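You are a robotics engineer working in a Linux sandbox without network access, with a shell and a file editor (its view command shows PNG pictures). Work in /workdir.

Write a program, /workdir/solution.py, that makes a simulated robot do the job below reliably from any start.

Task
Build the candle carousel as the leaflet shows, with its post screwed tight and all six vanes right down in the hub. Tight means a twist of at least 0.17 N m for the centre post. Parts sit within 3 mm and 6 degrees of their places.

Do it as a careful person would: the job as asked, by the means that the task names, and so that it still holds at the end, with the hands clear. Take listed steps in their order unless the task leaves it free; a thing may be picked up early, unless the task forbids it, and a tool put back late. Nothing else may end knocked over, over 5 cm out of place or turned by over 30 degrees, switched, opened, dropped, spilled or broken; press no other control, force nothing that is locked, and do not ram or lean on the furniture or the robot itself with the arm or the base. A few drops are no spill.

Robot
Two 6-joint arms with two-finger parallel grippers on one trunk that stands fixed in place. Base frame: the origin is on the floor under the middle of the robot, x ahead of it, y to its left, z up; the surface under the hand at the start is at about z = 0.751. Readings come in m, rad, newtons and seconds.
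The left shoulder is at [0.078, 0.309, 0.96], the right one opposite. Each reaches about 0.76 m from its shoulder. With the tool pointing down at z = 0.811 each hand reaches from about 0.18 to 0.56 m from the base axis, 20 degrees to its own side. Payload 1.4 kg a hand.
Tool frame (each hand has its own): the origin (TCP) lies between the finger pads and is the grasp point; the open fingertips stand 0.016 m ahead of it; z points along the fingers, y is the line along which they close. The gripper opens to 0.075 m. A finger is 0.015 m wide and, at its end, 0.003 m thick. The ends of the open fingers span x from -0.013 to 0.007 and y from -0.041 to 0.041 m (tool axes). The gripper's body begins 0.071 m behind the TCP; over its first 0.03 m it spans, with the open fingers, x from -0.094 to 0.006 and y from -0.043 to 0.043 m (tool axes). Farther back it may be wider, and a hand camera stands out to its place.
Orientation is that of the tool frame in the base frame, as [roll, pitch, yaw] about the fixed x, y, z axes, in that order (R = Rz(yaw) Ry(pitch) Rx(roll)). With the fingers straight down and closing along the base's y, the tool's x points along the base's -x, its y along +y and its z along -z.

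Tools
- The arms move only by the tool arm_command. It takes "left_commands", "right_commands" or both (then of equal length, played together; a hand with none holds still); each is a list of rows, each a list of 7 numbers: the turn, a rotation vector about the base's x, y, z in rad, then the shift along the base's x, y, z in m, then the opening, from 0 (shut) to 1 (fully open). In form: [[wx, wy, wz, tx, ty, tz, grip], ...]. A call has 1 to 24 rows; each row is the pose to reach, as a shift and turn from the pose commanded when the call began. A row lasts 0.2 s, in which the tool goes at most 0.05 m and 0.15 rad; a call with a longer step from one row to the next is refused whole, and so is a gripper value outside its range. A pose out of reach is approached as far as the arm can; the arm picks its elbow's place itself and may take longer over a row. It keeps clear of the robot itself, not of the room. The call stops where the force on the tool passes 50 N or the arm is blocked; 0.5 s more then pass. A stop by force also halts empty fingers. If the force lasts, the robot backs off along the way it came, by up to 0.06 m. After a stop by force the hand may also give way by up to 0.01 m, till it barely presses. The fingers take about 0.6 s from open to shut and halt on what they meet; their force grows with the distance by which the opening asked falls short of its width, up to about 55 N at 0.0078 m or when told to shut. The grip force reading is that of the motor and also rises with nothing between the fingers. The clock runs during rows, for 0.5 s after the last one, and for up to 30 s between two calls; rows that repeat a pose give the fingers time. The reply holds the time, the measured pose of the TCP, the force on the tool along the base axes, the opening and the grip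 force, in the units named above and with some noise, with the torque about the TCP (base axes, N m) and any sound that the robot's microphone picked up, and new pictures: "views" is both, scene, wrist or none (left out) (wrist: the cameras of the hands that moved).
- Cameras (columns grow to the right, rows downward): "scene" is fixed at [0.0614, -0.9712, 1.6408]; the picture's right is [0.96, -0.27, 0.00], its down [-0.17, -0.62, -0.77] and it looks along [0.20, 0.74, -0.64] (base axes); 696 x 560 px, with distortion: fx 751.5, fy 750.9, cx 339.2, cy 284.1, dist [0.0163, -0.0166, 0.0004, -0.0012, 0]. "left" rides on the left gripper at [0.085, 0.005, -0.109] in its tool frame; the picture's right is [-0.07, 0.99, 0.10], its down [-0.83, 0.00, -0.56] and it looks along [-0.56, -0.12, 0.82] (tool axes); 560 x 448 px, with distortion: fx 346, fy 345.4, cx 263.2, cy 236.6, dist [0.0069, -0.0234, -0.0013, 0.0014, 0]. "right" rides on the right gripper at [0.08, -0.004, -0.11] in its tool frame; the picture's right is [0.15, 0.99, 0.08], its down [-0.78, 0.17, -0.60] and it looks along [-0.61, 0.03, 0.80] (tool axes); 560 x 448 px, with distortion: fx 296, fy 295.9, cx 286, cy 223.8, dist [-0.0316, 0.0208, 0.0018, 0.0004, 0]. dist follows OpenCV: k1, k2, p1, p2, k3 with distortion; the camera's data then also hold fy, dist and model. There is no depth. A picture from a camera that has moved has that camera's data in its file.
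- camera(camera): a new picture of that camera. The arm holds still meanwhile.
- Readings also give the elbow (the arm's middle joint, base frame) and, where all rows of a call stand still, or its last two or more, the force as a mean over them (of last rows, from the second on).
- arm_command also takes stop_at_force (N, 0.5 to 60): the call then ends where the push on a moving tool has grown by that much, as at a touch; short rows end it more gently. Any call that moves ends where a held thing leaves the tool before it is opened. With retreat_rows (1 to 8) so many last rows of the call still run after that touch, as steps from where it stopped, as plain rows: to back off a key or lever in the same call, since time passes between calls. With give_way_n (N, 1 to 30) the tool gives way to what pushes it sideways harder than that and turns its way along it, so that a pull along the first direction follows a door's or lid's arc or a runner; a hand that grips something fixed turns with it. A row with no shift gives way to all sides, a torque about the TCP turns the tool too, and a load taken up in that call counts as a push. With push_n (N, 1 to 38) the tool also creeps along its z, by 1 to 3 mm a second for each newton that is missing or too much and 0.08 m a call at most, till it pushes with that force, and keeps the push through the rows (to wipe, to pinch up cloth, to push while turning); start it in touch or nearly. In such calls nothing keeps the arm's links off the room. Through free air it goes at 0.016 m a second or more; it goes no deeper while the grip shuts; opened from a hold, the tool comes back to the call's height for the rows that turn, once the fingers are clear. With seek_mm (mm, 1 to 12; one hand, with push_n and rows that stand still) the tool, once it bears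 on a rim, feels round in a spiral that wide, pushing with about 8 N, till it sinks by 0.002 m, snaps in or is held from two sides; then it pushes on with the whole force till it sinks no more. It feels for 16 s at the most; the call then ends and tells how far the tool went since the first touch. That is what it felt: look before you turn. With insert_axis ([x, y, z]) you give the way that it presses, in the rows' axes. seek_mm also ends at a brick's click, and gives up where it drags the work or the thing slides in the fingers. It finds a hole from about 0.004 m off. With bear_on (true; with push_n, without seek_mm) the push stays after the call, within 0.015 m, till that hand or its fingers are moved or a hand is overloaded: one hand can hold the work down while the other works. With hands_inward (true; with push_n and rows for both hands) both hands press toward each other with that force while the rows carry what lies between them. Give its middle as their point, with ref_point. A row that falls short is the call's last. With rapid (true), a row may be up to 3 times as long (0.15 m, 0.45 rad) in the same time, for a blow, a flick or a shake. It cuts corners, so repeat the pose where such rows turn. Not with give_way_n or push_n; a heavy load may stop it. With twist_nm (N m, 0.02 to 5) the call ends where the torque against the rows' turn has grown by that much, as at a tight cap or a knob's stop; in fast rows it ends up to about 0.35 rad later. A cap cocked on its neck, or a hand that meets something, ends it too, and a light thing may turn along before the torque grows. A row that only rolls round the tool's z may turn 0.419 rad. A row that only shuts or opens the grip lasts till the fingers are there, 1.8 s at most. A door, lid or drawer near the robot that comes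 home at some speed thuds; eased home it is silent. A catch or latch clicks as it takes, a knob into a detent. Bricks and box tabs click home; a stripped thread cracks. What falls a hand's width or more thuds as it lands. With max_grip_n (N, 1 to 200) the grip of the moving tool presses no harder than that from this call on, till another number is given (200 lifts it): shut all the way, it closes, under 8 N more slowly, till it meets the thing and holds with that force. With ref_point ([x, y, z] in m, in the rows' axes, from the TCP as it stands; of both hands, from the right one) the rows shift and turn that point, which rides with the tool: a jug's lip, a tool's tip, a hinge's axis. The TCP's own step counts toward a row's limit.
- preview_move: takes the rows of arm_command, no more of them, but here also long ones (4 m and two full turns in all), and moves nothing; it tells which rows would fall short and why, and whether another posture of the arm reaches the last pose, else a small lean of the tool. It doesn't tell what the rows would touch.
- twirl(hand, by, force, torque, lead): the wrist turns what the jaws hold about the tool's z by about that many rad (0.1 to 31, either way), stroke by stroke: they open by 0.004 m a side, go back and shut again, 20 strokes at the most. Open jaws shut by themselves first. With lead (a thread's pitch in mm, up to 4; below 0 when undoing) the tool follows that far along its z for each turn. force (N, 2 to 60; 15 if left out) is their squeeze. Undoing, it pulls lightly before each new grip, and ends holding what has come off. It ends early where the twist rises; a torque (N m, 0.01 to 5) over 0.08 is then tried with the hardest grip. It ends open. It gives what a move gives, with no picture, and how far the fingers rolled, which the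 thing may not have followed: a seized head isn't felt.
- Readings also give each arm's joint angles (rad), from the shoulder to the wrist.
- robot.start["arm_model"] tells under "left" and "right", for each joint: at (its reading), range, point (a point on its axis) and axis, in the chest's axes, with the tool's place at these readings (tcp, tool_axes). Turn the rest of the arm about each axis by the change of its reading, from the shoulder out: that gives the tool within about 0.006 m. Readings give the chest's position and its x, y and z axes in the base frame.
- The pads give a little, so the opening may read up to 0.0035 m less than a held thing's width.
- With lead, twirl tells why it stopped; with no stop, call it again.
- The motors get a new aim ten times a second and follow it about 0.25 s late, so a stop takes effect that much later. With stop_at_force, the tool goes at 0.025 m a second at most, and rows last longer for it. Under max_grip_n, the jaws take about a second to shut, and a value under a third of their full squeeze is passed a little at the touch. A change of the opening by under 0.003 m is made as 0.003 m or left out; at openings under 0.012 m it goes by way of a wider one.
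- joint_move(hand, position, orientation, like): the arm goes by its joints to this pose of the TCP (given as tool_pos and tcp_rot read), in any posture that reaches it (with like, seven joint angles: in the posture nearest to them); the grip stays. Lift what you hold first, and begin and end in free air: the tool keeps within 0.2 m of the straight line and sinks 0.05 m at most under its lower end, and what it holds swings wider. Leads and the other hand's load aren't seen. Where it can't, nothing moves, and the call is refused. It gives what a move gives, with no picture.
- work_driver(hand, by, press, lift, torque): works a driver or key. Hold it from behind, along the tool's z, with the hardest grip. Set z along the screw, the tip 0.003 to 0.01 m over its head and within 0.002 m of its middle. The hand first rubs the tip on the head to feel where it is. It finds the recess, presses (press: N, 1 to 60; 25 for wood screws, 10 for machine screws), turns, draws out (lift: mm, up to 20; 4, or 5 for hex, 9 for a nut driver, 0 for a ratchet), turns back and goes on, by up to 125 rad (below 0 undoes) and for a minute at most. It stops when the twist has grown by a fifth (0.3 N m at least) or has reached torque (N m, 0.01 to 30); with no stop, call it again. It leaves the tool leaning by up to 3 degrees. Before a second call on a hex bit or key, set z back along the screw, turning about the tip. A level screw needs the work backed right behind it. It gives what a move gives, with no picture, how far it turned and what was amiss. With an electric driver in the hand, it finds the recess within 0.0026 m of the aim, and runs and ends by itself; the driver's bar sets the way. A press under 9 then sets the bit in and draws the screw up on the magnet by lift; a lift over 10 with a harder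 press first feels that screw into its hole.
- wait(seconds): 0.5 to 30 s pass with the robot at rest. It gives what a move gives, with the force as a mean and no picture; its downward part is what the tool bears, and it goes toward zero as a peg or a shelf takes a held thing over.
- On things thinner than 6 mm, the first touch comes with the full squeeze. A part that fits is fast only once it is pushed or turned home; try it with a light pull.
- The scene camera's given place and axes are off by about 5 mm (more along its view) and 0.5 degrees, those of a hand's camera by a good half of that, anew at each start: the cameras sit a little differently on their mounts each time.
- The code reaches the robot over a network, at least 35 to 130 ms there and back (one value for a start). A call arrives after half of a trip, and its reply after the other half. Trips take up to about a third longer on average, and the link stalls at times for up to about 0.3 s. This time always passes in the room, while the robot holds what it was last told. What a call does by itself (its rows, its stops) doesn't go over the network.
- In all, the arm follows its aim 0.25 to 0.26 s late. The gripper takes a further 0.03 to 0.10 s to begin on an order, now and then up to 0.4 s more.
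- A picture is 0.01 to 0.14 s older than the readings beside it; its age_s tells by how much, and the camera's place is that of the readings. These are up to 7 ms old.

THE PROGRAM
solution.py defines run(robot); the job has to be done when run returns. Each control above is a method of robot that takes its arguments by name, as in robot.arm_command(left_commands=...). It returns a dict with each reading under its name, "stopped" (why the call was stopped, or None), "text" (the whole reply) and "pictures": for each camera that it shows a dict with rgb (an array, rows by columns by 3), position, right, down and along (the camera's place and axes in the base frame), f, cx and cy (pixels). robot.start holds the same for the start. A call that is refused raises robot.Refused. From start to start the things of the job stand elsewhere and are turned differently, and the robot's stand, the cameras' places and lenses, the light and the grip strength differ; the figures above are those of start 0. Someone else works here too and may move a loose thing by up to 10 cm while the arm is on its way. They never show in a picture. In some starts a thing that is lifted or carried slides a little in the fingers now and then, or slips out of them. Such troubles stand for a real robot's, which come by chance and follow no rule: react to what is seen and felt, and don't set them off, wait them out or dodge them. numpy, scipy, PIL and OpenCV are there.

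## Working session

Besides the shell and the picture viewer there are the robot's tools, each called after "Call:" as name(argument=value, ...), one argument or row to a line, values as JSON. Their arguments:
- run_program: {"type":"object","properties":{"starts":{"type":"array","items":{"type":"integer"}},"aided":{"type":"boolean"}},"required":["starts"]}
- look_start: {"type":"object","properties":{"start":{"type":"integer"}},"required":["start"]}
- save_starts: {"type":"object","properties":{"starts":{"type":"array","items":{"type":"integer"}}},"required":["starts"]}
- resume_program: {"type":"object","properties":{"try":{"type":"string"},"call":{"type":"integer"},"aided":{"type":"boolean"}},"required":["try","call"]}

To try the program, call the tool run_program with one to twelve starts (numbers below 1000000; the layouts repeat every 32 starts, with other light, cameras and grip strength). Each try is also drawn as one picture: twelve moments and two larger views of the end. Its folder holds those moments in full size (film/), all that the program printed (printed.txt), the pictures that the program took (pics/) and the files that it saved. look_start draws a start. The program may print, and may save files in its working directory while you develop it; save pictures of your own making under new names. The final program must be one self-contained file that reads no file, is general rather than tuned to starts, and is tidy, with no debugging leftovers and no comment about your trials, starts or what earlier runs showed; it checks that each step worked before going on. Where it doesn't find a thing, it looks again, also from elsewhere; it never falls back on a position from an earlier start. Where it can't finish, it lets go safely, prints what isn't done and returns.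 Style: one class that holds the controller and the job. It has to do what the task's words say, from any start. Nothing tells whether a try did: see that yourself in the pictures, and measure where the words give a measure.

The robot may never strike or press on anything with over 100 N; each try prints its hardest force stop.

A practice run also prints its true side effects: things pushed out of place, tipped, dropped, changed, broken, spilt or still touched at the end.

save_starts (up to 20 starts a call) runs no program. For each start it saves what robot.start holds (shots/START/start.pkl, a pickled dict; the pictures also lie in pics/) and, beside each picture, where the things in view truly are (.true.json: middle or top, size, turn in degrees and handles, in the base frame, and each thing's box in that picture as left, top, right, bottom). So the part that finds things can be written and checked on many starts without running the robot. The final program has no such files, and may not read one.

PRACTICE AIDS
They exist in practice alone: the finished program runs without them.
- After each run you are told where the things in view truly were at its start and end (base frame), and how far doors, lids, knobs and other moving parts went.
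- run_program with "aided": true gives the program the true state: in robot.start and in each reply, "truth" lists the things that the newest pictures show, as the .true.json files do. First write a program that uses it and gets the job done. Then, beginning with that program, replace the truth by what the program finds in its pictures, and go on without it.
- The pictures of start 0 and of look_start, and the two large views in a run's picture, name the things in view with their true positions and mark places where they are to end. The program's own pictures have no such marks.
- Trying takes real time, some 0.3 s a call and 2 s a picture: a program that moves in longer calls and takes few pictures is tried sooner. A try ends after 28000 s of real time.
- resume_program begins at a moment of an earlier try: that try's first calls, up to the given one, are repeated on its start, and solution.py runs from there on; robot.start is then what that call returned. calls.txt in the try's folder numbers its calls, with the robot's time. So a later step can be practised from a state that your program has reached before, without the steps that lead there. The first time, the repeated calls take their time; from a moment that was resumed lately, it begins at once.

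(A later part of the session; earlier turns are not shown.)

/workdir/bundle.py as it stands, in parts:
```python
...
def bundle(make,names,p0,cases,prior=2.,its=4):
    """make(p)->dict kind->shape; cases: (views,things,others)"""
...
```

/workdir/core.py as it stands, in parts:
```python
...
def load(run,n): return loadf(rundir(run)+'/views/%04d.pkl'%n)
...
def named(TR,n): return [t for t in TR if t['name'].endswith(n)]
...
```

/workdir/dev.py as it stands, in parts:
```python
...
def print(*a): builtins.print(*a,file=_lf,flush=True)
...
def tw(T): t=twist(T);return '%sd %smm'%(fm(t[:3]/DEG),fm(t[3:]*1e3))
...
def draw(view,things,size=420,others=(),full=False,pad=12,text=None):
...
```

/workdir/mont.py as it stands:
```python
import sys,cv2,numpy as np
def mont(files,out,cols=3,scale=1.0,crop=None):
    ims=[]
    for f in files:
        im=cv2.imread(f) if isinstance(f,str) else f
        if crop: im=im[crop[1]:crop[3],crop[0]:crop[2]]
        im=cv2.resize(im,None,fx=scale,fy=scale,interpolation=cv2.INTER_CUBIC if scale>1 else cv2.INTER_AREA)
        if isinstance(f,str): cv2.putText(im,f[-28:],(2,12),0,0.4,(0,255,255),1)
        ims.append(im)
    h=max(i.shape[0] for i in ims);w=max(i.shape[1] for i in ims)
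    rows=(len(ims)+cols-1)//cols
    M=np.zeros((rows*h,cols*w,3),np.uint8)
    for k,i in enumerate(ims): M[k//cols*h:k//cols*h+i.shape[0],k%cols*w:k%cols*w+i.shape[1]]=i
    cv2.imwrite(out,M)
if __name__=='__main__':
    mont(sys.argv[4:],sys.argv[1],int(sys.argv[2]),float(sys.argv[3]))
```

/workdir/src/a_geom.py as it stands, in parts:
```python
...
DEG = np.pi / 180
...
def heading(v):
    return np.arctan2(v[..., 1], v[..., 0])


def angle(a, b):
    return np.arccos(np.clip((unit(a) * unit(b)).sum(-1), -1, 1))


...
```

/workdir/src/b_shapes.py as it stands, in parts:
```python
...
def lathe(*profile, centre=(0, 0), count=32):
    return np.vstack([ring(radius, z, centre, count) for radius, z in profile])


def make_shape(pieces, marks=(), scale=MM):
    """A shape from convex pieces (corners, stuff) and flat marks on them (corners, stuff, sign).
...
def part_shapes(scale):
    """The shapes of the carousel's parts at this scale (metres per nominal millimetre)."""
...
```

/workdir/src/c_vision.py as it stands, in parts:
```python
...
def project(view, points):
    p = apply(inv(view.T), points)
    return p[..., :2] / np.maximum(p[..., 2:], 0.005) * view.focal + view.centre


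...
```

```bash
cd /workdir && cat src/p_job.py
```

```text
    # ------------------------------------------------------------ moving the stand

    def handles(self, thing, sites, leans, round_=True, play=0.018):
        """Offers, for the free arms, to hold a standing thing by these sites (frame in the thing, site)."""
        offers = []
        for T, site in sites:
            grasps = make_grasps(site, self.scale, round_, leans, play)
            grasps.T, grasps.costs = T @ grasps.T, grasps.costs + abs(grasps.lean - 22) / 40
            offers += [(arm, thing, grasps) for arm in self.arms if not arm.load]
        return offers

    def stand_handles(self):
        if self.fitted["post"]:
            return self.handles(self.base, [(self.seats("post")[0], SITES["post"][0])], (15, 60))
        return self.handles(self.base, [(np.eye(4), (cup + 27 * Z, 0, 2 * CUP_R, 4, 0)) for cup in CUPS], (0, 45))

    def shove(self, grasp, moves):
        """Leads what the fingers are round through these moves, and leaves it there."""
        arm = grasp.arm
        self.follow(arm, moves[np.r_[:len(moves), -1, -1]] @ self.aim(arm), 0.3)
        self.let_go(arm)
        grasp.thing.T = self.aim(arm) @ shift(0.035 * Z) @ inv(grasp.T)
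        self.locate(arm, grasp.thing)
        self.park(arm)

    def place_stand(self, gain=0.015):
        """Slides the base to where both arms reach it best, if that is better by this much."""
        here, radius = self.base.T[:3, 3], BASE_R * self.scale
        places = here + np.vstack([0 * Z, grid(*[np.arange(-0.2, 0.201, 0.01)] * 2, [0])])
        others = [thing for thing in self.things if thing not in self.stand()]
        blocks = [b for thing in others for b in placed(thing.blocks, thing.T)]
        room = distance(blocks, np.linspace(here, places, 12) + 0.004 * Z, 0.2) - radius
        deep = apply(inv(self.bench), places)[:, 0]
        near = np.min([norm((places - middle(thing))[:, :2], axis=1) for thing in others], axis=0)
        costs = (np.max([norm((places - arm.shoulder)[:, :2], axis=1) for arm in self.arms], axis=0).clip(0.43)
                 + (0.35 - places[:, 0]).clip(0) + 0.6 * (0.115 - deep).clip(0) + 5 * (radius + 0.02 - deep).clip(0)
                 + (0.15 - near).clip(0) + (0.025 - room[-1]).clip(0) + 0.05 * norm(places - here, axis=1))
        best = np.argmin(costs + (room.min(0) < min(0.012, room[0, 0] - 1 * MM)))
        if costs[best] > costs[0] - gain or self.hub or self.started:
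            return
        moves = shift(np.linspace(0, 1, 22)[:, None] * (places[best] - here))
        grasp = self.reach_for(self.stand_handles(), moves[[10, -1]])
        self.take(grasp, 40)
        self.shove(grasp, moves)

    def swing(self, by, start=0.0):
        """Moves that turn clockwise about the post, from start by this many degrees."""
        turns = start + np.linspace(0, by, int(abs(by) / 6) + 2)[1:, None]
        return about(self.base.T[:3, 3], -turns * DEG * Z)

    def turn_host(self, host):
        """Turns the stand by its post, or the hub by a vane between loose fingers, to bring the next seat near."""
        if host is self.base:
            moves = self.swing(45)
            grasp = self.reach_for(self.stand_handles(), moves[-1:])
            self.take(grasp, 40)
        else:
            vanes = [(self.seats("vane")[k], ((19, 0, 1), 0, 3.8, 4, 0)) for k in self.fitted["vane"]]
            turns = -np.linspace(0, 66, 17)[:, None] * DEG * Z
            grasp = self.reach_for(self.handles(host, vanes, (0, 30), False, 0.012), about(host.T[:3, 3], turns[[8, -1]]))
            moves = about(host.T[:3, 3], turns)
        self.shove(grasp, moves)

    # ------------------------------------------------------------ fitting

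    def host(self, kind):
        return self.hub if kind == "vane" else self.base

    def seats(self, kind):
        seats = FITS[kind].seats.copy()
        seats[:, :3, 3] *= self.scale
        return seats

    def lacking(self, kind):
        """How many parts of this kind are still loose."""
        return len(FITS[kind].seats) - len(self.fitted[kind]) - bool(self.started and self.started.kind == kind)

    def choose_seat(self, arm):
        """Gives the load the free seat that the arm reaches best; tells whether there is one."""
        part, kind = arm.load, arm.load.kind
        free = [k for k in range(len(FITS[kind].seats)) if k not in self.fitted[kind]]
        numbers, spins = grid(free, [0] if kind == "vane" else range(0, 360, 10)).astype(int).T
        seats = self.seats(kind)[numbers] @ pose(spins[:, None] * DEG * Z)
        home = self.host(kind).T @ seats @ inv(arm.hold)
        stops = [home, shift((FITS[kind].entry * self.scale + 0.014) * Z) @ home, home @ shift(-0.03 * Z)]
        stops += [self.swing(60)[-1] @ home] * (kind == "post")
        costs = self.rate(arm, stops, arm.grasp.width + 0.009, least=0.002 if kind == "vane" else 0.006)
        part.number, part.seat = numbers[costs.argmin()], seats[costs.argmin()]
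        self.log = costs.min()  # dev
        return costs.min() < np.inf

    def over_seat(self, arm, height):
        """The tool's pose that holds the load this high above its seat."""
        return self.host(arm.load.kind).T @ arm.load.seat @ shift(height * Z) @ inv(arm.hold)

    def bring_over(self, arm, height):
        """Carries the load over a free seat; where it reaches none, the other hand turns one toward it."""
        host = self.host(arm.load.kind)
        for _ in range(10):
            if self.choose_seat(arm):
                goal = self.over_seat(arm, height)
                self.travel(arm, goal)
                self.see_hold(arm)
                self.locate(arm, host)
                if apart(goal, self.over_seat(arm, height), 12, 15) < 1:
                    return
            else:
                self.park(arm)
                self.turn_host(host)
        raise Setback(f"no seat can be reached with the {arm.load.kind}")

    def watch_seat(self, arm, part):
        fit_ = FITS[part.kind]
        mouth = apply(self.host(part.kind).T @ part.seat, (fit_.foot + fit_.entry) * self.scale * Z)
        self.watch(self.other(arm), mouth, 12 if part.kind == "hub" else 22, 0.17)

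    def measure(self, arm, part):
        """Sees with both cameras how the part stands to its seat: its height, its foot's miss and its skew."""
        views, host = [self.look(arm), self.look(self.other(arm))], self.host(part.kind)
        part.doubt = doubt(6, 6 if part.kind in ("vane", "hub") else 0.1, 4)
        host.doubt = doubt(0.5, 10, 6, 4) if host is self.base else doubt(3, 10, 6, 4)
        views = fit(views, [part, host], self.around(part, host), ROUGH[:1] + ROUGH, (0.6 * DEG, 3 * MM))
        self.log = views  # dev
        if min(part.match, host.match) < 0.55:
            raise Setback(f"the {part.kind} or its seat isn't where it should be")
        if arm.load:
            arm.hold = inv(views[0].tool) @ part.T
        off = inv(host.T @ part.seat) @ part.T
        foot = apply(off, FITS[part.kind].foot * self.scale * Z)
        skew = norm(twist(off)[:3]) if part.kind == "vane" else angle(off[:3, 2], Z)
        return Record(height=off[2, 3], miss=norm(foot[:2]), skew=skew)

    def start_part(self, arm):
        """Lines the load up over its seat under the other hand's camera, and lowers it into the seat's mouth."""
        part = arm.load
        entry = FITS[part.kind].entry * self.scale
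        self.bring_over(arm, entry + 0.016)
        self.watch_seat(arm, part)
        self.measure(arm, part)
        for gap_ in (7, 3, 3, 3, 3):
            self.settle(arm, self.over_seat(arm, entry + gap_ * MM), 0.3 * MM)
            off = self.measure(arm, part)
            if gap_ == 3 and off.miss < 0.6 * MM and off.skew < 1.5 * DEG:
                break
        above = self.aim(arm)
        self.follow(arm, between(above, self.over_seat(arm, entry - 0.006), np.arange(1, 25) / 24), 0.4)
        off = self.measure(arm, part)
        if off.miss > 1.5 * MM or off.height > entry + 1 * MM:
            self.glide(arm, shift(0.01 * Z) @ above, 0.002, shake=0.4)
            raise Setback(f"the {part.kind} missed its seat")
        self.started = part

    def ease_off(self, arm, push):
        """Takes the push away without moving the tool."""
        self.follow(arm, between(self.aim(arm), self.tool(arm), np.linspace(0, 1, 8)), 0, np.linspace(push, 0, 8))

    def push_home(self, arm):
        """Pushes the load down, harder each time, till it is seen to sit."""
        part, push, height = arm.load, 0, np.inf
        self.grip(arm, 0, FITS[part.kind].squeeze)
        self.measure(arm, part)
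        for harder in FITS[part.kind].pushes:
            parts = (np.arange(1, 21) / 14).clip(0, 1)
            self.follow(arm, between(self.aim(arm), self.over_seat(arm, -1 * MM), parts),
                        np.r_[[0.5] * 16, 0.3, 0, 0, 0], push + parts * (harder - push))
            push, off = harder, self.measure(arm, part)
            if off.height < 0.3 * MM or height - 0.3 * MM < off.height < 1 * MM or off.miss > 3 * MM:
                break
            height = off.height
        self.ease_off(arm, push)

    def twist_felt(self, arm):
        """The torque about the post with which it resists the hand."""
        force, torque = (np.array(self.reply[f"{arm.side}_ft_{key}"]) for key in ("force", "torque"))
        return (torque + np.cross(self.tool(arm)[:3, 3] - self.base.T[:3, 3], force))[2]

    def tighten(self, arm, stroke):
        """Turns the post while pressing the base onto the table, till it resists; returns the greatest twist."""
        start, push, twists = self.aim(arm), 30, []
        self.follow(arm, [start] * 8, 0, np.linspace(0, push, 8))
        for turned in range(0, stroke, 4):
            self.follow(arm, self.swing(4, turned)[[-1] * 3] @ start, 0, push)
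            twists.append(self.twist_felt(arm))
            if twists[-1] > 0.55 or sum(felt > 0.3 for felt in twists) > 3:
                break
        self.log = twists  # dev
        self.ease_off(arm, push)
        return max(twists)

    def stroke(self, arm, by, push=9):
        """Turns the post clockwise under a light push; returns the twist at the end."""
        poses = self.swing(by) @ self.aim(arm)
        self.follow(arm, poses[np.r_[:len(poses), -1, -1, -1]], 0, push * np.arange(1, len(poses) + 4).clip(0, 3) / 3)
        felt = self.twist_felt(arm)
        self.log = [felt]  # dev
        self.ease_off(arm, push)
        return felt

    def screw_home(self, post):
        """Screws the post down stroke by stroke, then tightens it; returns the arm."""
        offers = self.handles(post, [(np.eye(4), SITES["post"][0])], (15, 60))
        by = next((by for by in (80, 60) if self.best_grasp(offers, self.swing(by + 10)[-1:])), 40)
        grasp = self.reach_for(offers, self.swing(by + 10)[-1:])
        arm, hard, first = grasp.arm, False, shift(-post.T[:3, 3]) @ self.aim(grasp.arm)
        self.watch_seat(arm, post)
        off = self.measure(arm, post)
        for _ in range(2400 // by):
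            before = self.base.T
            self.take(grasp, 200 if hard else 30)
            felt = self.tighten(arm, by) if hard else self.stroke(arm, by)
            self.grip(arm, grasp.opening)
            arm.load = None
            self.locate(arm, self.base)
            post.T = self.base.T @ post.seat @ shift(off.height * Z)
            off = self.measure(arm, post)
            if hard and felt > TIGHT and off.height < 1 * MM:
                return arm
            hard = felt > 0.13 or abs(wrap(heading(self.base.T[:3, 0]) - heading(before[:3, 0]), np.pi / 2)) > 6 * DEG
            goal = shift(post.T[:3, 3]) @ first
            self.follow(arm, self.swing(-by, by) @ goal)
            self.settle(arm, goal, 1.2 * MM, 8, 0.7)
        raise Setback("the post doesn't come tight")

    def fetch(self, kind):
        """Gets a part into a hand by a grasp with which it can be fitted; returns the arm."""
        arm = next((arm for arm in self.arms if arm.load), None)
        if not arm:
            self.place_stand(0.04)
            arm = self.pick(kind)
        for _ in range(3):
            if not arm.grasp.final:
                arm = self.hand_over(arm)
        return arm

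    def take_again(self, part):
        """Takes hold of a part that stands in its seat, and has the other hand watch; returns the arm."""
        site = ((12, 0, 3), 0, 3.8, 5, 0) if part.kind == "vane" else SITES[part.kind][0]
        grasp = self.reach_for(self.handles(part, [(np.eye(4), site)], FITS[part.kind].leans[::2], part.kind != "vane", 0.011))
        self.take(grasp, FITS[part.kind].squeeze)
        self.watch_seat(grasp.arm, part)
        return grasp.arm

    def install(self, kind):
        """Fetches a part, fits it and checks that it sits. After a setback it goes on from where things stand."""
        arm = None
        if not self.started:
            arm = self.fetch(kind)
            self.start_part(arm)
        part = self.started
        if kind == "post":
            if arm:
                self.stroke(arm, 60, 4)
                self.let_go(arm, 0.018)
                self.park(self.other(arm))
            arm = self.screw_home(part)
        else:
            arm = arm or self.take_again(part)
            self.push_home(arm)
        self.let_go(arm)
        off = self.measure(arm, part)
        if off.height > 1.5 * MM or off.miss > 2 * MM or off.skew > 5 * DEG:
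            raise Setback(f"the {kind} doesn't sit right down")
        self.fitted[kind].append(part.number)
        self.started = None
        if kind == "hub":
            self.hub = part
        else:
            host = self.host(kind)
            host.shape = joined(host.shape, part.shape, part.seat)
            host.blocks = host.blocks + placed(part.blocks, part.seat)
            self.things.remove(part)
        self.park(self.other(arm))
        self.park(arm)

    # ------------------------------------------------------------ the job

    def free_hands(self, keep):
        """After a setback: lets go of what stands, lifts away what is carried and, unless it is kept, sets it down."""
        for arm in self.arms:
            if arm.aiming is not None:
                self.letdowns.append(arm.aiming)
            carried = arm.load and arm.load not in (*self.stand(), self.other(arm).load) and self.holds(arm)
            if not carried and (arm.load or arm.aiming is not None):
                self.let_go(arm)
            arm.aiming = None
        for arm in sorted(self.arms, key=lambda arm: bool(arm.load)):
            if arm.load and not keep:
                self.put_down(arm)
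            self.park(arm)

    def persist(self, task, *arguments):
        """Does a task; after each setback it frees the hands, looks again and has another go."""
        for attempt in range(ATTEMPTS):
            try:
                if attempt:
                    self.free_hands(keep=attempt % 2)
                    if self.bench is not None:
                        self.survey(1.5)
                return task(*arguments)
            except (Setback, self.robot.Refused) as why:
                print(f"Setback: {why}.")
                self.on_setback()  # dev
        raise Setback("no further way to try")

    def build(self):
        try:
            for task in (self.get_bearings, self.place_stand, self.tune_arms):
                self.persist(task)
            for kind, fit_ in FITS.items():
                while len(self.fitted[kind]) < len(fit_.seats):
                    self.persist(self.install, kind)
            print("The carousel is built.")
        except Setback:
            left = {kind: len(fit_.seats) - len(self.fitted[kind]) for kind, fit_ in FITS.items()}
            print("Not done. Still to fit:", ", ".join(f"{count} {kind}" for kind, count in left.items() if count))
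            self.free_hands(keep=False)
```

```bash
cd /workdir && cat dev.py core.py bundle.py sn.py tr.py; cat /tmp/t.py
```

```text
# ================================================================ development only
import pickle,time,builtins,os,traceback,sys
np.set_printoptions(precision=3,suppress=True,linewidth=200,legacy='1.25')
_lf=open('out.txt','w')
def print(*a): builtins.print(*a,file=_lf,flush=True)
def mm(v): return (np.asarray(v)*1e3).round(1)
def fm(v,k=1): return '('+' '.join('%.*f'%(k,x) for x in np.ravel(v))+')'
def tw(T): t=twist(T);return '%sd %smm'%(fm(t[:3]/DEG),fm(t[3:]*1e3))
NAMES={'base':'carousel base','post':'centre post','hub':'vane hub','candle':'candle','vane':'wooden vane','leaflet':'leaflet','post board':'post board','vane board':'vane board'}
CEN={'post':[0,0,72.8],'hub':[0,0,12],'candle':[0,0,37],'vane':[38.3,0,-5.5],'base':[0,0,15.5]}
class Spy:
    def __init__(s,r): s.r=r;s.start=r.start;s.Refused=r.Refused;s.n=0;s.truth={};s.t=0;s.last_truth=[];s.note(r.start)
    def note(s,r):
        s.t=r.get('time',s.t)
        if r.get('truth') is not None and r.get('pictures'): s.last_truth=r['truth']
    def __getattr__(s,k):
        def f(**kw):
            s.n+=1;r=getattr(s.r,k)(**kw);s.note(r)
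            ex=[l for l in r['text'].split('\n') if l and not l.startswith(('time','left_','right_','chest','taken','left joints','right joints'))]
            if ex:print('  !#%d'%s.n,k,' | '.join(ex)[:260])
            return r
        return f
class Stop(Exception):pass
class Dev(Carousel):
    limit=99
    def __init__(s,robot):
        Carousel.__init__(s,Spy(robot));os.makedirs('views',exist_ok=True)
    def say(s,*a): print('#%d t%.0f'%(s.robot.n,s.robot.t),*a)
    def look(s,arm):
        v=Carousel.look(s,arm);v.n=s.robot.n;v.truth=s.robot.last_truth
        pickle.dump(dict(rgb=v.rgb.round().astype(np.uint8),valid=np.packbits(v.valid>0),focal=v.focal,centre=v.centre,T=v.T,tool=v.tool,told=v.told,side=arm.side,opening=v.opening,white=arm.white,other=(s.width(s.other(arm)),v.hands[1].T),truth=v.truth,scale=s.scale,table=s.table,things=s.things),open('views/%04d.pkl'%v.n,'wb'))
        return v
    def true(s,name,near=None):
        L=[t for t in s.robot.last_truth if t['name'].endswith(name) and 'centre' in t]
        if near is not None:L.sort(key=lambda t:norm(np.array(t['centre'])-near))
        return L
    def vs(s,t,TR=None):
        c=s.spot(t,CEN.get(t.kind,[0,0,0]));L=[u for u in TR or s.robot.last_truth if u['name'].endswith(NAMES[t.kind]) and 'centre' in u]
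        if not L:return ''
        u=min(L,key=lambda u:norm(u['centre']-c))
        return 'err%s tilt %.0f/%d'%(fm((c-u['centre'])*1e3,0),angle(t.T[:3,2],Z)/DEG,u['tilt'])+(' dyaw %.0f'%(wrap(heading(t.T[:3,0])-u['yaw']*DEG)/DEG) if t.kind=='vane' else '')
    def check(s,tag):
        s.say('CHECKPOINT',tag);pickle.dump({**{k:v for k,v in vars(s).items() if k not in('robot','reply','log')},'n':s.robot.n,'last_reply':{k:v for k,v in s.reply.items() if k!='pictures'}},open('state_%d.pkl'%s.robot.n,'wb'))
    def st(s,arm):
        T=s.tool(arm);A=s.aim(arm)
        return 'lag%s F%s w%.1f'%(fm((T[:3,3]-A[:3,3])*1e3),fm(s.reply[arm.side+'_ft_force'],0),s.reply[arm.side+'_width']*1e3)
    def snap(s,view,things,tag,**k): cv2.imwrite('views/%04d_%s.jpg'%(view.n,tag),draw(view,things,text='%d %s'%(view.n,tag),**k),[1,92])
    def calibrate(s,V):
        s.log=None
        try:Carousel.calibrate(s,V)
        finally:s.say('cal',s.log,'scale %.3f'%(s.scale*1e3),[round(b['size'][0]/.14,3) for b in s.true('base')],s.vs(s.base))
    def make_map(s,V):
        try:Carousel.make_map(s,V)
        finally:
            TR=[t for v in V for t in v.truth];s.say('map',len(s.things),'missing',{k:n for k in FITS for n in [s.lacking(k)-sum(t.kind==k and t not in s.stand() for t in s.things)] if n},'edge %.2f'%s.bench[0,3],'base',fm(s.base.T[:3,3],3),'%.2f'%s.base.match)
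            for t in s.things:
                if t.kind in SITES and(t.T[2,2]<.99 or t.match<.7):print('     ',t.kind,fm(middle(t),2),'%.2f'%t.match,s.vs(t,TR))
    def locate(s,arm,t):
        s.log=None
        try:Carousel.locate(s,arm,t)
        finally:
            if s.log:s.say(' locate',t.kind,tw(inv(s.log[1])@t.T),'m%.2f'%t.match,s.vs(t));s.snap(s.log[0],[t],'loc',pad=25)
    def see_hold(s,arm):
        t=arm.load
        try:Carousel.see_hold(s,arm)
        finally:s.say(' held',tw(inv(s.log[1])@t.T),'m%.2f'%getattr(t,'match',0),s.st(arm));s.snap(s.log[0],[t],'held',pad=25)
    def reach_for(s,offers,moves=()):
        g=Carousel.reach_for(s,offers,moves);s.say('grasp',g.arm.side,g.thing.kind,'cost %.1f'%g.cost,'final' if g.final else 'relay','w%.0f'%(g.width*1e3),'lean %.0f'%(angle(g.T[:3,2],-Z)/DEG),'slack %.2f'%s.joints(g.arm,s.aim(g.arm))[1],s.st(g.arm));return g
    def take(s,g,f):
        try:Carousel.take(s,g,f)
        except Setback:s.say(' take',s.st(g.arm));raise
    def choose_seat(s,arm):
        r=Carousel.choose_seat(s,arm);s.say('seat',arm.load.number,'cost %.1f'%s.log);return r
    def measure(s,arm,t):
        h=s.host(t.kind)
        try:return Carousel.measure(s,arm,t)
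        finally:
            o=inv(h.T@t.seat)@t.T;f=apply(o,FITS[t.kind].foot*s.scale*Z);b=s.true('base')
            s.say('  meas',t.kind,'h%.1f'%(o[2,3]*1e3),fm(f[:2]*1e3),fm(twist(o)[:3]/DEG if t.kind=='vane' else o[:2,2]/DEG),'m%.2f %.2f'%(t.match,h.match),s.st(arm),*['B%s %d %d'%(fm(np.array(u['centre'][:2])*1e3,0),u['yaw'],u['tilt']) for u in b],*['P%d'%u['yaw'] for u in s.true(NAMES['post' if t.kind=='post' else 'hub'])[:t.kind in('post','vane')]])
            for v in s.log:s.snap(v,[t,h],'meas',pad=15)
    def stroke(s,arm,*a):
        r=Carousel.stroke(s,arm,*a);s.say('stroke %.2f'%r);return r
    def tighten(s,arm,stroke):
        r=Carousel.tighten(s,arm,stroke);s.say('tighten',fm(s.log,2));return r
    def on_setback(s):
        s.say('   at',' > '.join(f.name for f in traceback.extract_tb(sys.exc_info()[2])[1:]));s.check('setback');Dev.limit-=1
        if Dev.limit<=0:raise Stop()
    def persist(s,task,*a):
        name=task.__name__
        if not a:
            if name in vars(s).setdefault('passed',[]):return
        s.check(name+' '+' '.join(a))
        if s.until and s.until(s,name,*a):raise Stop()
        Carousel.persist(s,task,*a);s.passed.append(name)
def draw(view,things,size=420,others=(),full=False,pad=12,text=None):
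    U=[project(view,apply(t.T,outline(view,t,[o for o in [*things,*others] if o is not t]+view.hands,2)[0])) for t in things]
    uv=np.vstack(U+[np.zeros((0,2))]);ins=(uv>0).all(1)&(uv<view.valid.shape[::-1]).all(1)
    lo,hi=(np.zeros(2),np.array(view.valid.shape[::-1],float)) if full or not ins.any() else (uv[ins].min(0)-pad,uv[ins].max(0)+pad)
    k=size/(hi-lo).max()
    im=cv2.warpAffine(view.rgb[...,::-1],np.array([[k,0,-lo[0]*k],[0,k,-lo[1]*k]]),(size,int(size*0.8) if full else size),flags=cv2.INTER_CUBIC).clip(0,255).astype(np.uint8)
    for j,u in enumerate(U):
        for p in ((u-lo)*k).clip(-1e4,1e4): cv2.circle(im,tuple((p*16).astype(int)),11 if k>1.5 else 5,[(255,255,0),(255,0,255),(0,255,0)][j%3],-1,cv2.LINE_AA,4)
    if text:cv2.putText(im,text,(2,12),0,0.42,(0,0,0),3);cv2.putText(im,text,(2,12),0,0.42,(0,255,255),1)
    return im
class _U(pickle.Unpickler):
    def find_class(s,m,n): return Record if n in('Record','SimpleNamespace') else super().find_class(m,n)
import types as _t
Record.__reduce__=lambda s:(_t.SimpleNamespace,(),{k:v for k,v in vars(s).items() if k!='log'})
def resume(robot,path):
    s=Dev.__new__(Dev);s.robot=Spy(robot);s.reply=robot.start;os.makedirs('views',exist_ok=True);vars(s).update(_U(open('/workdir/runs/'+path,'rb')).load());s.robot.n=s.n
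    s.set_scale(s.scale);reshape(s);return s
def reshape(s):
    for t in s.things:t.shape,t.blocks=s.shapes[t.kind],s.blocks[t.kind]
    for k,L in s.fitted.items():
        for i in L if k!='hub' else ():h=s.host(k);h.shape=joined(h.shape,s.shapes[k],s.seats(k)[i]);h.blocks=h.blocks+placed(s.blocks[k],s.seats(k)[i])
def go(robot,state=None,until=None,limit=99,recover=False):
    Dev.limit=limit;s=resume(robot,state) if state else Dev(robot);Dev.until=staticmethod(until) if until else None;t=time.time();c=time.process_time()
    try:
        if recover:s.free_hands(True);s.survey(1.5)
        s.build()
    except Stop:pass
    except Exception:print(traceback.format_exc())
    s.say('END real %.0f cpu %.0f'%(time.time()-t,time.process_time()-c),{k:len(v) for k,v in s.fitted.items()});return s
import glob,os
_src=''.join(open(_f).read() for _f in sorted(glob.glob('/workdir/src/[a-y]_*.py')))+open('/workdir/dev.py').read().replace("_lf=open('out.txt','w')","_lf=sys.stdout")
open('/tmp/all.py','w').write(_src);exec(compile(_src,'/tmp/all.py','exec'))
from mont import mont
def rundir(run): return glob.glob('/workdir/runs/%s'%(run if '_' in run else run+'*'))[0]
def loadf(f):
    v=Record(**_U(open(f,'rb')).load());v.rgb=v.rgb.astype(np.float32);v.n=int(f.split('/')[-1][:-4])
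    if v.valid.ndim==1:v.valid=np.unpackbits(v.valid).reshape(v.rgb.shape[:2])
    v.valid=v.valid.astype(np.float32);v.maps=colour_maps(v.rgb,v.white)
    v.hands=[Record(shape=gripper_shape(v.opening),T=v.tool),Record(shape=gripper_shape(v.other[0]),T=v.other[1])];return v
def load(run,n): return loadf(rundir(run)+'/views/%04d.pkl'%n)
def state(run,n,views=None):
    """controller + views (range of call numbers) re-placed with the calibration"""
    D=rundir(run);s=Carousel.__new__(Carousel);vars(s).update(_U(open(D+'/state_%s.pkl'%n,'rb')).load());s.set_scale(s.scale);V=[];TR={};s.reply=getattr(s,'last_reply',None)
    for f in sorted(glob.glob(D+'/views/*.pkl')):
        if views and views[0]<=int(f.split('/')[-1][:-4])<=views[1]:
            v=loadf(f);v.arm=getattr(s,v.side);v.white=v.arm.white;v.maps=colour_maps(v.rgb,v.white);s.place_view(v);V.append(v)
            for t in v.truth or []:
                if 'centre' in t:TR[(t['name'],tuple(t['centre']))]=t
    return s,V,list(TR.values())
def bgr(v): return v.rgb[...,::-1].astype(np.uint8).copy()
def named(TR,n): return [t for t in TR if t['name'].endswith(n)]
def grey(m,size=None):
    im=cv2.cvtColor((m*255).clip(0,255).astype(np.uint8),cv2.COLOR_GRAY2BGR);return cv2.resize(im,(size,int(size*.8)),interpolation=cv2.INTER_AREA) if size else im
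from core import *
def sd(v,S,T,px,own=None):
    out=np.full((len(S.pieces+S.marks),len(px)),99.)
    for k,it in enumerate(S.pieces+S.marks):
        if it.stuff and(own is None or (own==k).any()):h=ConvexHull(project(v,apply(T,it.corners))).equations;out[k]=(px@h[:,:2].T+h[:,2]).max(1)
    return out if own is None else out[own,np.arange(len(px))]
def bundle(make,names,p0,cases,prior=2.,its=4):
    """make(p)->dict kind->shape; cases: (views,things,others)"""
    p=np.array(p0,float);n=len(p)
    for it in range(its):
        S=make(p);SS=[make(p+.05*e) for e in np.eye(n)];H=np.eye(n)/prior**2;g=(p0-p)/prior**2;M=[]
        for V,T,O in cases:
            for t in T:t.shape=S[t.kind];t.doubt=doubt(5,5 if t.kind not in('post','candle') else .1,5)
            V[:]=fit(V,T,O,(ROUGH[:-2] if it==0 else ())+((3,True),(3,True)),(.6*DEG,5*MM));m=6*(len(T)+len(V)-1);A=np.zeros((n+m,n+m));b=np.zeros(n+m);M.append([t.match for t in T])
            A[n:,n:]=np.diag(np.concatenate([t.doubt for t in T]+[np.repeat([.6*DEG,5*MM],3)]*(len(V)-1))**-2.)
            for i,t in enumerate(T):
                for j,v in enumerate(V):
                    e=find_edges(v,t,[o for o in T+O if o is not t],3,True)
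                    if not len(e.points):continue
                    px=project(v,apply(t.T,e.points));r=((e.pixels-px)*e.normals).sum(1);own=abs(sd(v,t.shape,t.T,px)).argmin(0);d0=sd(v,t.shape,t.T,px,own);J=np.zeros((len(r),n+m))
                    for k in range(n):J[:,k]=(d0-sd(v,SS[k][t.kind],t.T,px,own))/.05
                    for k in range(6):
                        D=pose(*(1e-5*np.eye(6)[k]).reshape(2,3));J[:,n+6*i+k]=(d0-sd(v,t.shape,t.T@D,px,own))/1e-5
                        if j:J[:,n+6*(len(T)+j-1)+k]=(d0-sd(v,t.shape,v.T@inv(D)@inv(v.T)@t.T,px,own))/1e-5
                    w=e.weight/(.5+r**2)/3;A+=J.T@(J*w[:,None]);b+=J.T@(w*r)
            K=A[:n,n:]@inv(A[n:,n:]);H+=A[:n,:n]-K@A[n:,:n];g+=b[:n]-K@b[n:]
        p=p+np.linalg.solve(H,g);print('match',np.mean([m[0] for m in M]).round(2),np.mean([m[-1] for m in M]).round(2))
    print(' '.join('%s %.2f>%.2f(%.2f)'%x for x in zip(names.split(),p0,p,np.sqrt(np.diag(inv(H))))));return p
import sys,glob,cv2,re
from mont import mont
D=glob.glob('runs/%s*'%sys.argv[1])[0];F=[f for f in sorted(glob.glob(D+'/views/*.jpg'),key=lambda f:int(f.split('/')[-1].split('_')[0])) if re.search(sys.argv[2],f.split('/')[-1])]
mont([cv2.imread(f) for f in F[:int(sys.argv[5]) if len(sys.argv)>5 else 24]],'v/a.png',int(sys.argv[3]),float(sys.argv[4]))
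import json,pickle
def truth(s):
    T={}
    for c in ['scene','left','right']:
        for t in json.load(open(f'shots/{s}/pics/000_{c}.true.json'))['things']:
            if 'centre' in t: T[(t['name'],tuple(t['centre']))]=t
    return list(T.values())
import sys;sys.path.insert(0,'/workdir')
from bundle import *
cases=[]
for a in(157,169,172,198,227,351,409,467,556,609,612):
    V=[load('026',a),load('026',a+1)];T=V[1].things;cases.append((V,[[t for t in T if t.kind=='post'][0],T[0]],[]))
def make(p):
    fr,fh,r1,z1,r2,z2,r3,z3,r4,z4,top,ch,rt,d0,d1,dr,d2,wr,wt,cr,ct,cb,cd=p;C=CUPS/48.05*cd;k=1.121e-3
    post=[(lathe((fr,0),(fr,fh),(r1,z1)),'brown'),(lathe((r1,z1),(r2,z2)),'brown'),(lathe((r2,z2),(r3,z3)),'brown'),(lathe((r3,z3),(r4,z4),(r4,top-ch),(rt,top)),'brown')]
    cups=[(lathe((cr,BASE_TOP),(cr,ct),centre=c),'brass') for c in C];rims=[(ring(r,ct,c),'brass',s) for c in C for r,s in((cr,1),(cb,-1))]
    return dict(post=make_shape(post,(),k),base=make_shape([(lathe((70,d0),(70,d1),(dr,d2),count=72),'blue'),(lathe((wr,BASE_TOP),(wr,wt)),'brass')]+cups,rims,k))
bundle(make,'fr fh r1 z1 r2 z2 r3 z3 r4 z4 top ch rt d0 d1 dr d2 wr wt cr ct cb cd',[12.65,7,10.4,10.5,6.6,26.6,6.5,74.3,10.5,86.4,118,2.3,8,2.9,11.8,65,16.3,12.75,20.4,9.75,31,7.15,48.05],cases)
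for V,(p,B),_ in cases:
    u,b=named(V[0].truth,'centre post')[0],named(V[0].truth,'base')[0];print(V[0].n,tw(inv(B.T)@p.T)[-22:],u['foot_top_z'],b['foot_top_z'],u['size'],b['size'])
```

```bash
cd /workdir && ./lg 027 && python3 sn.py 027 'meas' 6 0.55 18
```

```text
== 027_start0
#615 t950 CHECKPOINT install candle
#617 t953  locate candle (0.4 1.0 -0.1)d (4.7 3.8 0.8)mm m0.99 err(11 5 -4) tilt 0/0
#619 t955  locate candle (-0.3 0.3 0.0)d (-1.1 -1.4 -0.1)mm m0.94 err(10 6 -4) tilt 1/0
#622 t964 grasp right candle cost 1.7 final w13 lean 45 slack 0.65 lag(0.1 0.3 -0.4) F(0 1 -0) w31.4
#626 t972  held (-0.9 -1.0 0.0)d (-0.1 -0.5 -0.1)mm m0.87 lag(-1.3 1.1 -3.0) F(0 -0 -1) w12.6
#626 t972 seat 3 cost 0.6
#629 t979  held (7.2 -6.1 0.4)d (-2.7 -1.9 2.0)mm m0.77 lag(1.3 0.4 4.6) F(-1 -0 -0) w12.6
#630 t979  locate base (0.2 -0.1 1.7)d (2.6 -0.7 -0.1)mm m0.82 err(1 10 -1) tilt 0/0
#630 t979 seat 2 cost 1.7
#632 t983  held (-6.3 5.5 -0.8)d (1.7 1.2 -2.7)mm m0.85 lag(1.9 -0.4 3.0) F(-0 0 -0) w12.6
#633 t983  locate base (-0.3 -0.1 0.2)d (-1.0 0.9 0.3)mm m0.89 err(0 11 -1) tilt 0/0
#633 t983 seat 3 cost 0.6
#635 t987  held (0.5 0.4 -0.0)d (-0.2 0.1 0.0)mm m0.80 lag(1.0 1.1 3.8) F(0 0 -0) w12.6
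#636 t987  locate base (0.3 0.1 -0.2)d (1.2 -0.7 -0.5)mm m0.82 err(1 10 -2) tilt 0/0
#639 t992   meas candle h38.9 (0.8 -0.9) (-2.7 -1.9) m0.69 0.89 lag(1.0 1.0 3.8) F(0 0 -0) w12.6 B(360 -21) 166 0
#645 t1012   meas candle h23.9 (-0.6 -0.7) (1.7 1.1) m0.81 0.89 lag(0.0 0.6 0.1) F(-0 1 -1) w12.3 B(360 -21) 166 0
#651 t1032   meas candle h18.7 (-1.1 -0.4) (0.6 -0.1) m0.76 0.85 lag(0.1 -0.5 -0.5) F(0 -0 0) w12.3 B(360 -21) 166 0
#655 t1043   meas candle h18.3 (-1.1 -0.8) (1.8 1.5) m0.80 0.88 lag(-0.0 0.1 0.3) F(-0 -1 -0) w12.3 B(360 -21) 166 0
#661 t1064   meas candle h19.0 (-0.5 -0.8) (0.7 0.7) m0.75 0.86 lag(0.9 -0.3 -0.4) F(-1 -1 0) w12.3 B(360 -21) 166 0
#667 t1084   meas candle h20.4 (3.1 1.5) (-2.2 -2.0) m0.74 0.88 lag(1.1 0.1 -0.2) F(-0 0 0) w12.3 B(360 -21) 166 0
#670 t1090   meas candle h11.0 (-0.6 -0.5) (-0.0 0.1) m0.81 0.88 lag(1.2 -0.8 2.3) F(2 1 0) w12.3 B(360 -21) 166 0
#673 t1092   meas candle h11.0 (-1.1 -0.8) (0.1 0.2) m0.81 0.87 lag(0.7 -0.7 1.7) F(0 -0 1) w12.3 B(360 -21) 166 0
#676 t1097   meas candle h-0.4 (-0.3 0.3) (-0.1 -0.5) m0.79 0.89 lag(-0.6 -0.5 -0.2) F(-1 0 1) w12.3 B(360 -21) 166 0
#681 t1105   meas candle h0.2 (-1.7 -0.8) (1.0 0.6) m0.80 0.87 lag(-2.3 2.6 -0.8) F(1 -0 0) w22.4 B(360 -21) 166 0
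#683 t1114 CHECKPOINT install candle
#685 t1117  locate candle (-0.4 1.2 -0.0)d (5.5 4.2 2.7)mm m0.97 err(11 3 -4) tilt 1/0
#687 t1119  locate candle (0.4 -0.7 0.0)d (-0.3 -0.9 0.3)mm m0.95 err(10 4 -4) tilt 1/0
#690 t1128 grasp right candle cost 1.7 final w13 lean 45 slack 0.68 lag(0.2 0.4 0.0) F(1 -1 0) w31.4
#694 t1137  held (-0.8 -0.6 0.0)d (-0.6 0.1 -0.2)mm m0.83 lag(-0.3 2.5 -1.5) F(0 -1 -0) w12.6
#694 t1137 seat 2 cost 0.6
#696 t1142  held (-0.1 -0.2 0.0)d (-0.2 -0.1 -0.2)mm m0.76 lag(1.7 -0.9 2.4) F(0 1 -0) w12.6
#697 t1142  locate base (-0.2 -0.0 0.1)d (-0.5 0.8 0.2)mm m0.86 err(-0 12 -1) tilt 0/0
#700 t1145   meas candle h36.5 (-3.2 -5.0) (-1.0 -0.2) m0.85 0.85 lag(1.7 -0.9 2.4) F(-0 0 1) w12.6 B(360 -21) 166 0
#706 t1166   meas candle h22.3 (-1.3 2.0) (0.5 -0.7) m0.81 0.83 lag(-0.5 -0.1 -0.7) F(-0 0 0) w12.6 B(360 -21) 166 0
#711 t1181   meas candle h19.7 (-0.0 -0.6) (0.1 0.4) m0.86 0.86 lag(-0.0 0.1 0.3) F(1 1 -1) w12.6 B(360 -21) 166 0
#714 t1187   meas candle h10.9 (0.2 0.3) (-0.0 -0.1) m0.88 0.84 lag(1.1 -0.4 2.2) F(-0 1 2) w12.6 B(360 -21) 166 0
#717 t1189   meas candle h10.8 (0.2 0.2) (0.0 -0.0) m0.86 0.83 lag(1.0 -0.5 2.1) F(0 0 1) w12.3 B(360 -21) 166 0
#720 t1194   meas candle h-0.1 (-0.2 -0.4) (0.3 0.2) m0.82 0.82 lag(-0.7 -0.8 0.9) F(-0 -1 3) w12.3 B(360 -21) 166 0
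#725 t1202   meas candle h1.2 (-0.1 -0.3) (0.1 -0.2) m0.87 0.83 lag(0.6 2.9 0.1) F(1 -0 -1) w22.4 B(360 -21) 166 0
#727 t1209 CHECKPOINT install candle
#729 t1211  locate candle (-0.3 -0.3 0.1)d (6.4 4.0 1.1)mm m0.97 err(12 3 -4) tilt 0/0
#731 t1214  locate candle (-0.3 0.3 0.0)d (-0.8 -0.8 0.6)mm m0.98 err(12 3 -4) tilt 1/0
#735 t1226 grasp right candle cost 1.7 final w13 lean 45 slack 0.58 lag(-0.1 0.1 -0.0) F(-0 1 -1) w31.4
#739 t1234  held (-0.6 -0.4 0.0)d (-0.4 -0.2 -0.1)mm m0.85 lag(-0.1 0.7 -2.3) F(0 -1 -1) w12.6
#739 t1234 seat 1 cost 1.2
#741 t1240  held (-0.1 -0.1 0.0)d (-0.3 -0.2 -0.1)mm m0.82 lag(3.6 2.7 4.1) F(0 0 -0) w12.6
#742 t1240  locate base (-0.4 0.4 0.2)d (0.6 -1.4 0.8)mm m0.88 err(1 10 -0) tilt 0/0
#745 t1244   meas candle h37.7 (-7.6 2.0) (-0.3 -1.1) m0.89 0.85 lag(3.5 2.7 4.0) F(1 -0 0) w12.6 B(360 -21) 166 0
#751 t1264   meas candle h24.0 (-0.5 0.6) (0.4 -0.4) m0.85 0.82 lag(0.4 0.1 0.4) F(-0 0 0) w12.3 B(360 -21) 166 0
#757 t1284   meas candle h21.0 (-1.0 0.8) (0.4 -0.2) m0.86 0.81 lag(0.6 0.6 1.6) F(-0 -0 -1) w12.3 B(360 -21) 166 0
#763 t1304   meas candle h18.9 (0.4 0.5) (-0.0 -0.1) m0.86 0.82 lag(0.0 0.3 -0.3) F(0 0 0) w12.3 B(360 -21) 166 0
#769 t1325   meas candle h19.9 (-0.5 -0.2) (0.0 -0.0) m0.86 0.82 lag(-0.4 0.5 0.4) F(1 0 -0) w12.3 B(360 -21) 166 0
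#772 t1331   meas candle h14.0 (-1.4 1.2) (0.8 -0.0) m0.90 0.81 lag(1.7 0.2 4.8) F(0 0 0) w12.3 B(360 -21) 166 0
Setback: the candle missed its seat.
#773 t1334    at install > start_part
#773 t1334 CHECKPOINT setback
#773 t1334 END real 346 cpu 14 {'post': 1, 'candle': 2, 'hub': 0, 'vane': 0}
```

View /workdir/v/a.png

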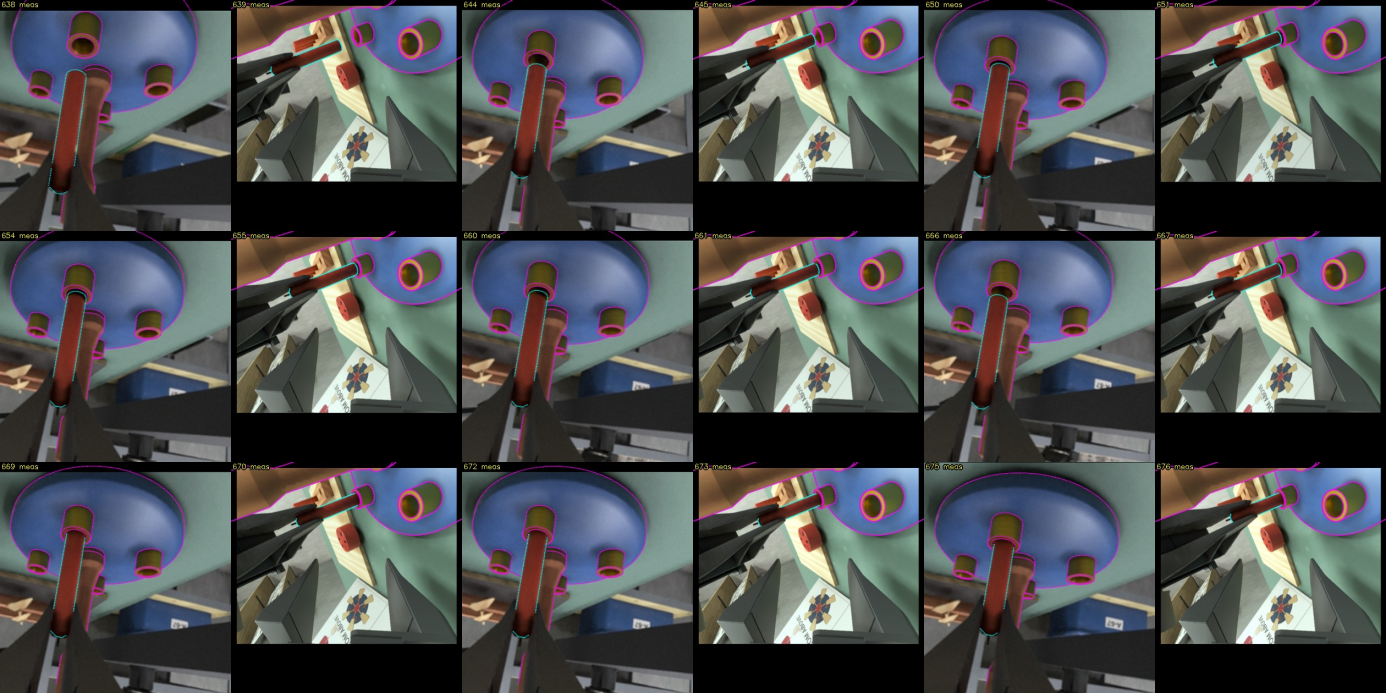

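```bash
cd /workdir && export OMP_NUM_THREADS=1 && cat > /tmp/t.py <<'E'
import sys;sys.path.insert(0,'/workdir')
from bundle import *
cases=[]
for a in(639,645,655,667,676,681,700,706,711,720,725,745,751,763,772):
    V=[load('027',a-1),load('027',a)];T=V[1].things;cases.append((V,[[t for t in T if t.kind=='candle' and hasattr(t,'seat')][0],T[0]],[]))
k=V[0].scale;print(k)
S=part_shapes(k)
for V,T,_ in cases: T[1].kind='b%d'%len(T[1].shape.pieces);S[T[1].kind]=T[1].shape
def make(p):
    r0,z0,r1,r2,top,ch,rt=p
    return {**S,'candle':make_shape([(lathe((r0,0),(r1,z0),(r2,top-ch),(rt,top),count=24),'red')],(),k)}
bundle(make,'r0 z0 r1 r2 top ch rt',[5.5,1,6,6,70,3,3],cases)
ims=[]
for V,(p,B),_ in cases:
    print(V[0].n,tw(inv(B.T@p.seat)@p.T),p.match)
    if V[1].n in(639,681,700,745):ims+=[draw(v,[p],pad=15) for v in V]
print(named(V[0].truth,'candle')[0])
mont(ims,'v/a.png',4,.9)
E
python3 /tmp/t.py
```

```text
0.0011075216087468173
match 0.83 0.82
match 0.89 0.82
match 0.9 0.82
match 0.9 0.82
r0 5.50>5.17(0.15) z0 1.00>1.59(0.39) r1 6.00>5.72(0.03) r2 6.00>6.03(0.03) top 70.00>68.85(0.14) ch 3.00>2.60(0.26) rt 3.00>4.05(0.17)
638 (-1.3 0.9 0.1)d (0.2 -1.9 38.6)mm 0.9146757679180887
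644 (-2.3 2.9 0.2)d (-0.9 -1.1 23.4)mm 0.8982456140350877
654 (-1.0 0.8 0.3)d (0.2 0.1 19.2)mm 0.8666666666666667
666 (-0.1 0.1 0.2)d (2.8 0.9 20.1)mm 0.8596491228070176
675 (-1.2 1.6 -0.1)d (-1.4 -0.8 0.5)mm 0.8674033149171271
680 (-2.9 3.9 -0.2)d (-3.3 -2.2 0.8)mm 0.7984790874524715
699 (0.3 -0.6 -0.6)d (-3.5 -5.1 35.9)mm 0.8969957081545065
705 (0.2 0.9 0.4)d (-1.6 1.5 22.0)mm 0.890295358649789
710 (-0.1 0.5 -0.0)d (-0.3 -0.5 19.2)mm 0.9572649572649573
719 (0.9 -0.0 0.0)d (-0.0 0.2 1.2)mm 0.9354838709677419
724 (0.6 0.0 0.0)d (-0.0 0.0 1.3)mm 0.9223300970873787
744 (0.9 0.8 0.2)d (-8.3 1.9 37.3)mm 0.94
750 (0.2 1.3 0.0)d (-1.2 0.5 23.7)mm 0.924
762 (-0.0 0.8 0.1)d (-0.2 0.4 18.5)mm 0.9123505976095617
771 (-0.1 1.1 0.4)d (-1.5 1.2 14.8)mm 0.9285714285714286
{'name': 'thin red candle', 'centre': [0.388, -0.066, 0.812], 'size': [0.013, 0.013, 0.084], 'yaw': -133.0, 'tilt': 1, 'foot_top_z': [0.77, 0.854]}
```

View /workdir/v/a.png

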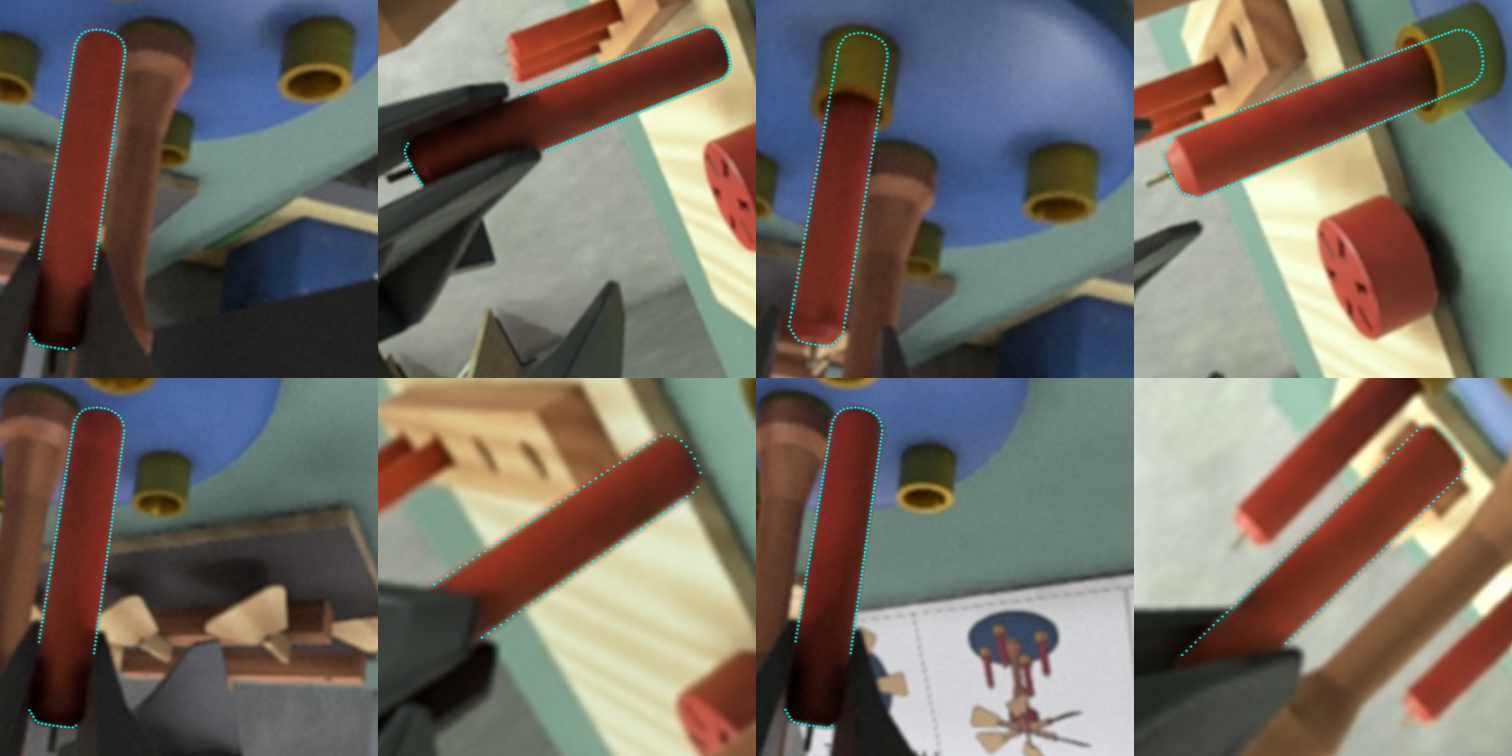

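```bash
cd /workdir && export OMP_NUM_THREADS=1 && cat > /tmp/t2.py <<'E'
import sys;sys.path.insert(0,'/workdir')
from core import *
for r,a in(('026',199),('027',645),('027',706),('027',751)):
    V=[load(r,a-1),load(r,a)];T=V[1].things;p=[t for t in T if hasattr(t,'seat')][0]
    for v in V:
        d=v.T[:3,3]-p.T[:3,3];print(a,v.side,'az %.0f el %.0f d %.3f'%(heading(d)/DEG,90-angle(d,Z)/DEG,norm(d)),project(v,p.T[:3,3]))
E
python3 /tmp/t2.py; sed -i 's/r0,z0,r1,r2,top,ch,rt=p/r0,z0,r1,top,ch,rt=p;r2=r1/; s/r0 z0 r1 r2 top/r0 z0 r1 top/; s/\[5.5,1,6,6,70,3,3\]/[5.2,1.5,5.8,69,2.6,4]/; s/639,645,655,667,676,681,//' /tmp/t.py; python3 /tmp/t.py
```

```text
199 right az -175 el 56 d 0.229 [307.734  67.117]
199 left az 110 el 22 d 0.215 [309.538  67.098]
645 right az -76 el 37 d 0.159 [304.633  88.238]
645 left az 91 el 24 d 0.167 [291.205  84.729]
706 right az -121 el 33 d 0.158 [304.01   85.383]
706 left az 112 el 24 d 0.257 [294.792 158.097]
751 right az 139 el 35 d 0.158 [304.284  86.474]
751 left az 95 el 13 d 0.261 [295.698  87.192]
0.0011075216087468173
match 0.89 0.79
match 0.9 0.79
match 0.9 0.79
match 0.9 0.79
r0 5.20>5.28(0.18) z0 1.50>1.91(0.65) r1 5.80>5.82(0.02) top 69.00>68.80(0.19) ch 2.60>2.33(0.37) rt 4.00>4.09(0.24)
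699 (0.4 -0.7 -0.6)d (-3.4 -5.1 35.9)mm 0.8565400843881856
705 (0.3 0.8 0.4)d (-1.5 1.5 22.1)mm 0.8898305084745762
710 (-0.1 0.4 -0.0)d (-0.3 -0.5 19.3)mm 0.9240506329113924
719 (1.1 -0.1 0.0)d (0.0 0.3 1.2)mm 0.9090909090909091
724 (0.6 0.0 -0.0)d (-0.0 0.0 1.4)mm 0.9121951219512195
744 (1.0 0.6 0.2)d (-8.2 1.9 37.4)mm 0.9007936507936508
750 (0.2 1.1 -0.0)d (-1.1 0.5 23.8)mm 0.927710843373494
762 (-0.0 0.5 0.1)d (-0.1 0.4 18.6)mm 0.904
771 (-0.1 0.8 0.4)d (-1.4 1.2 14.9)mm 0.8834080717488789
{'name': 'thin red candle', 'centre': [0.388, -0.066, 0.812], 'size': [0.013, 0.013, 0.084], 'yaw': -133.0, 'tilt': 1, 'foot_top_z': [0.77, 0.854]}
```

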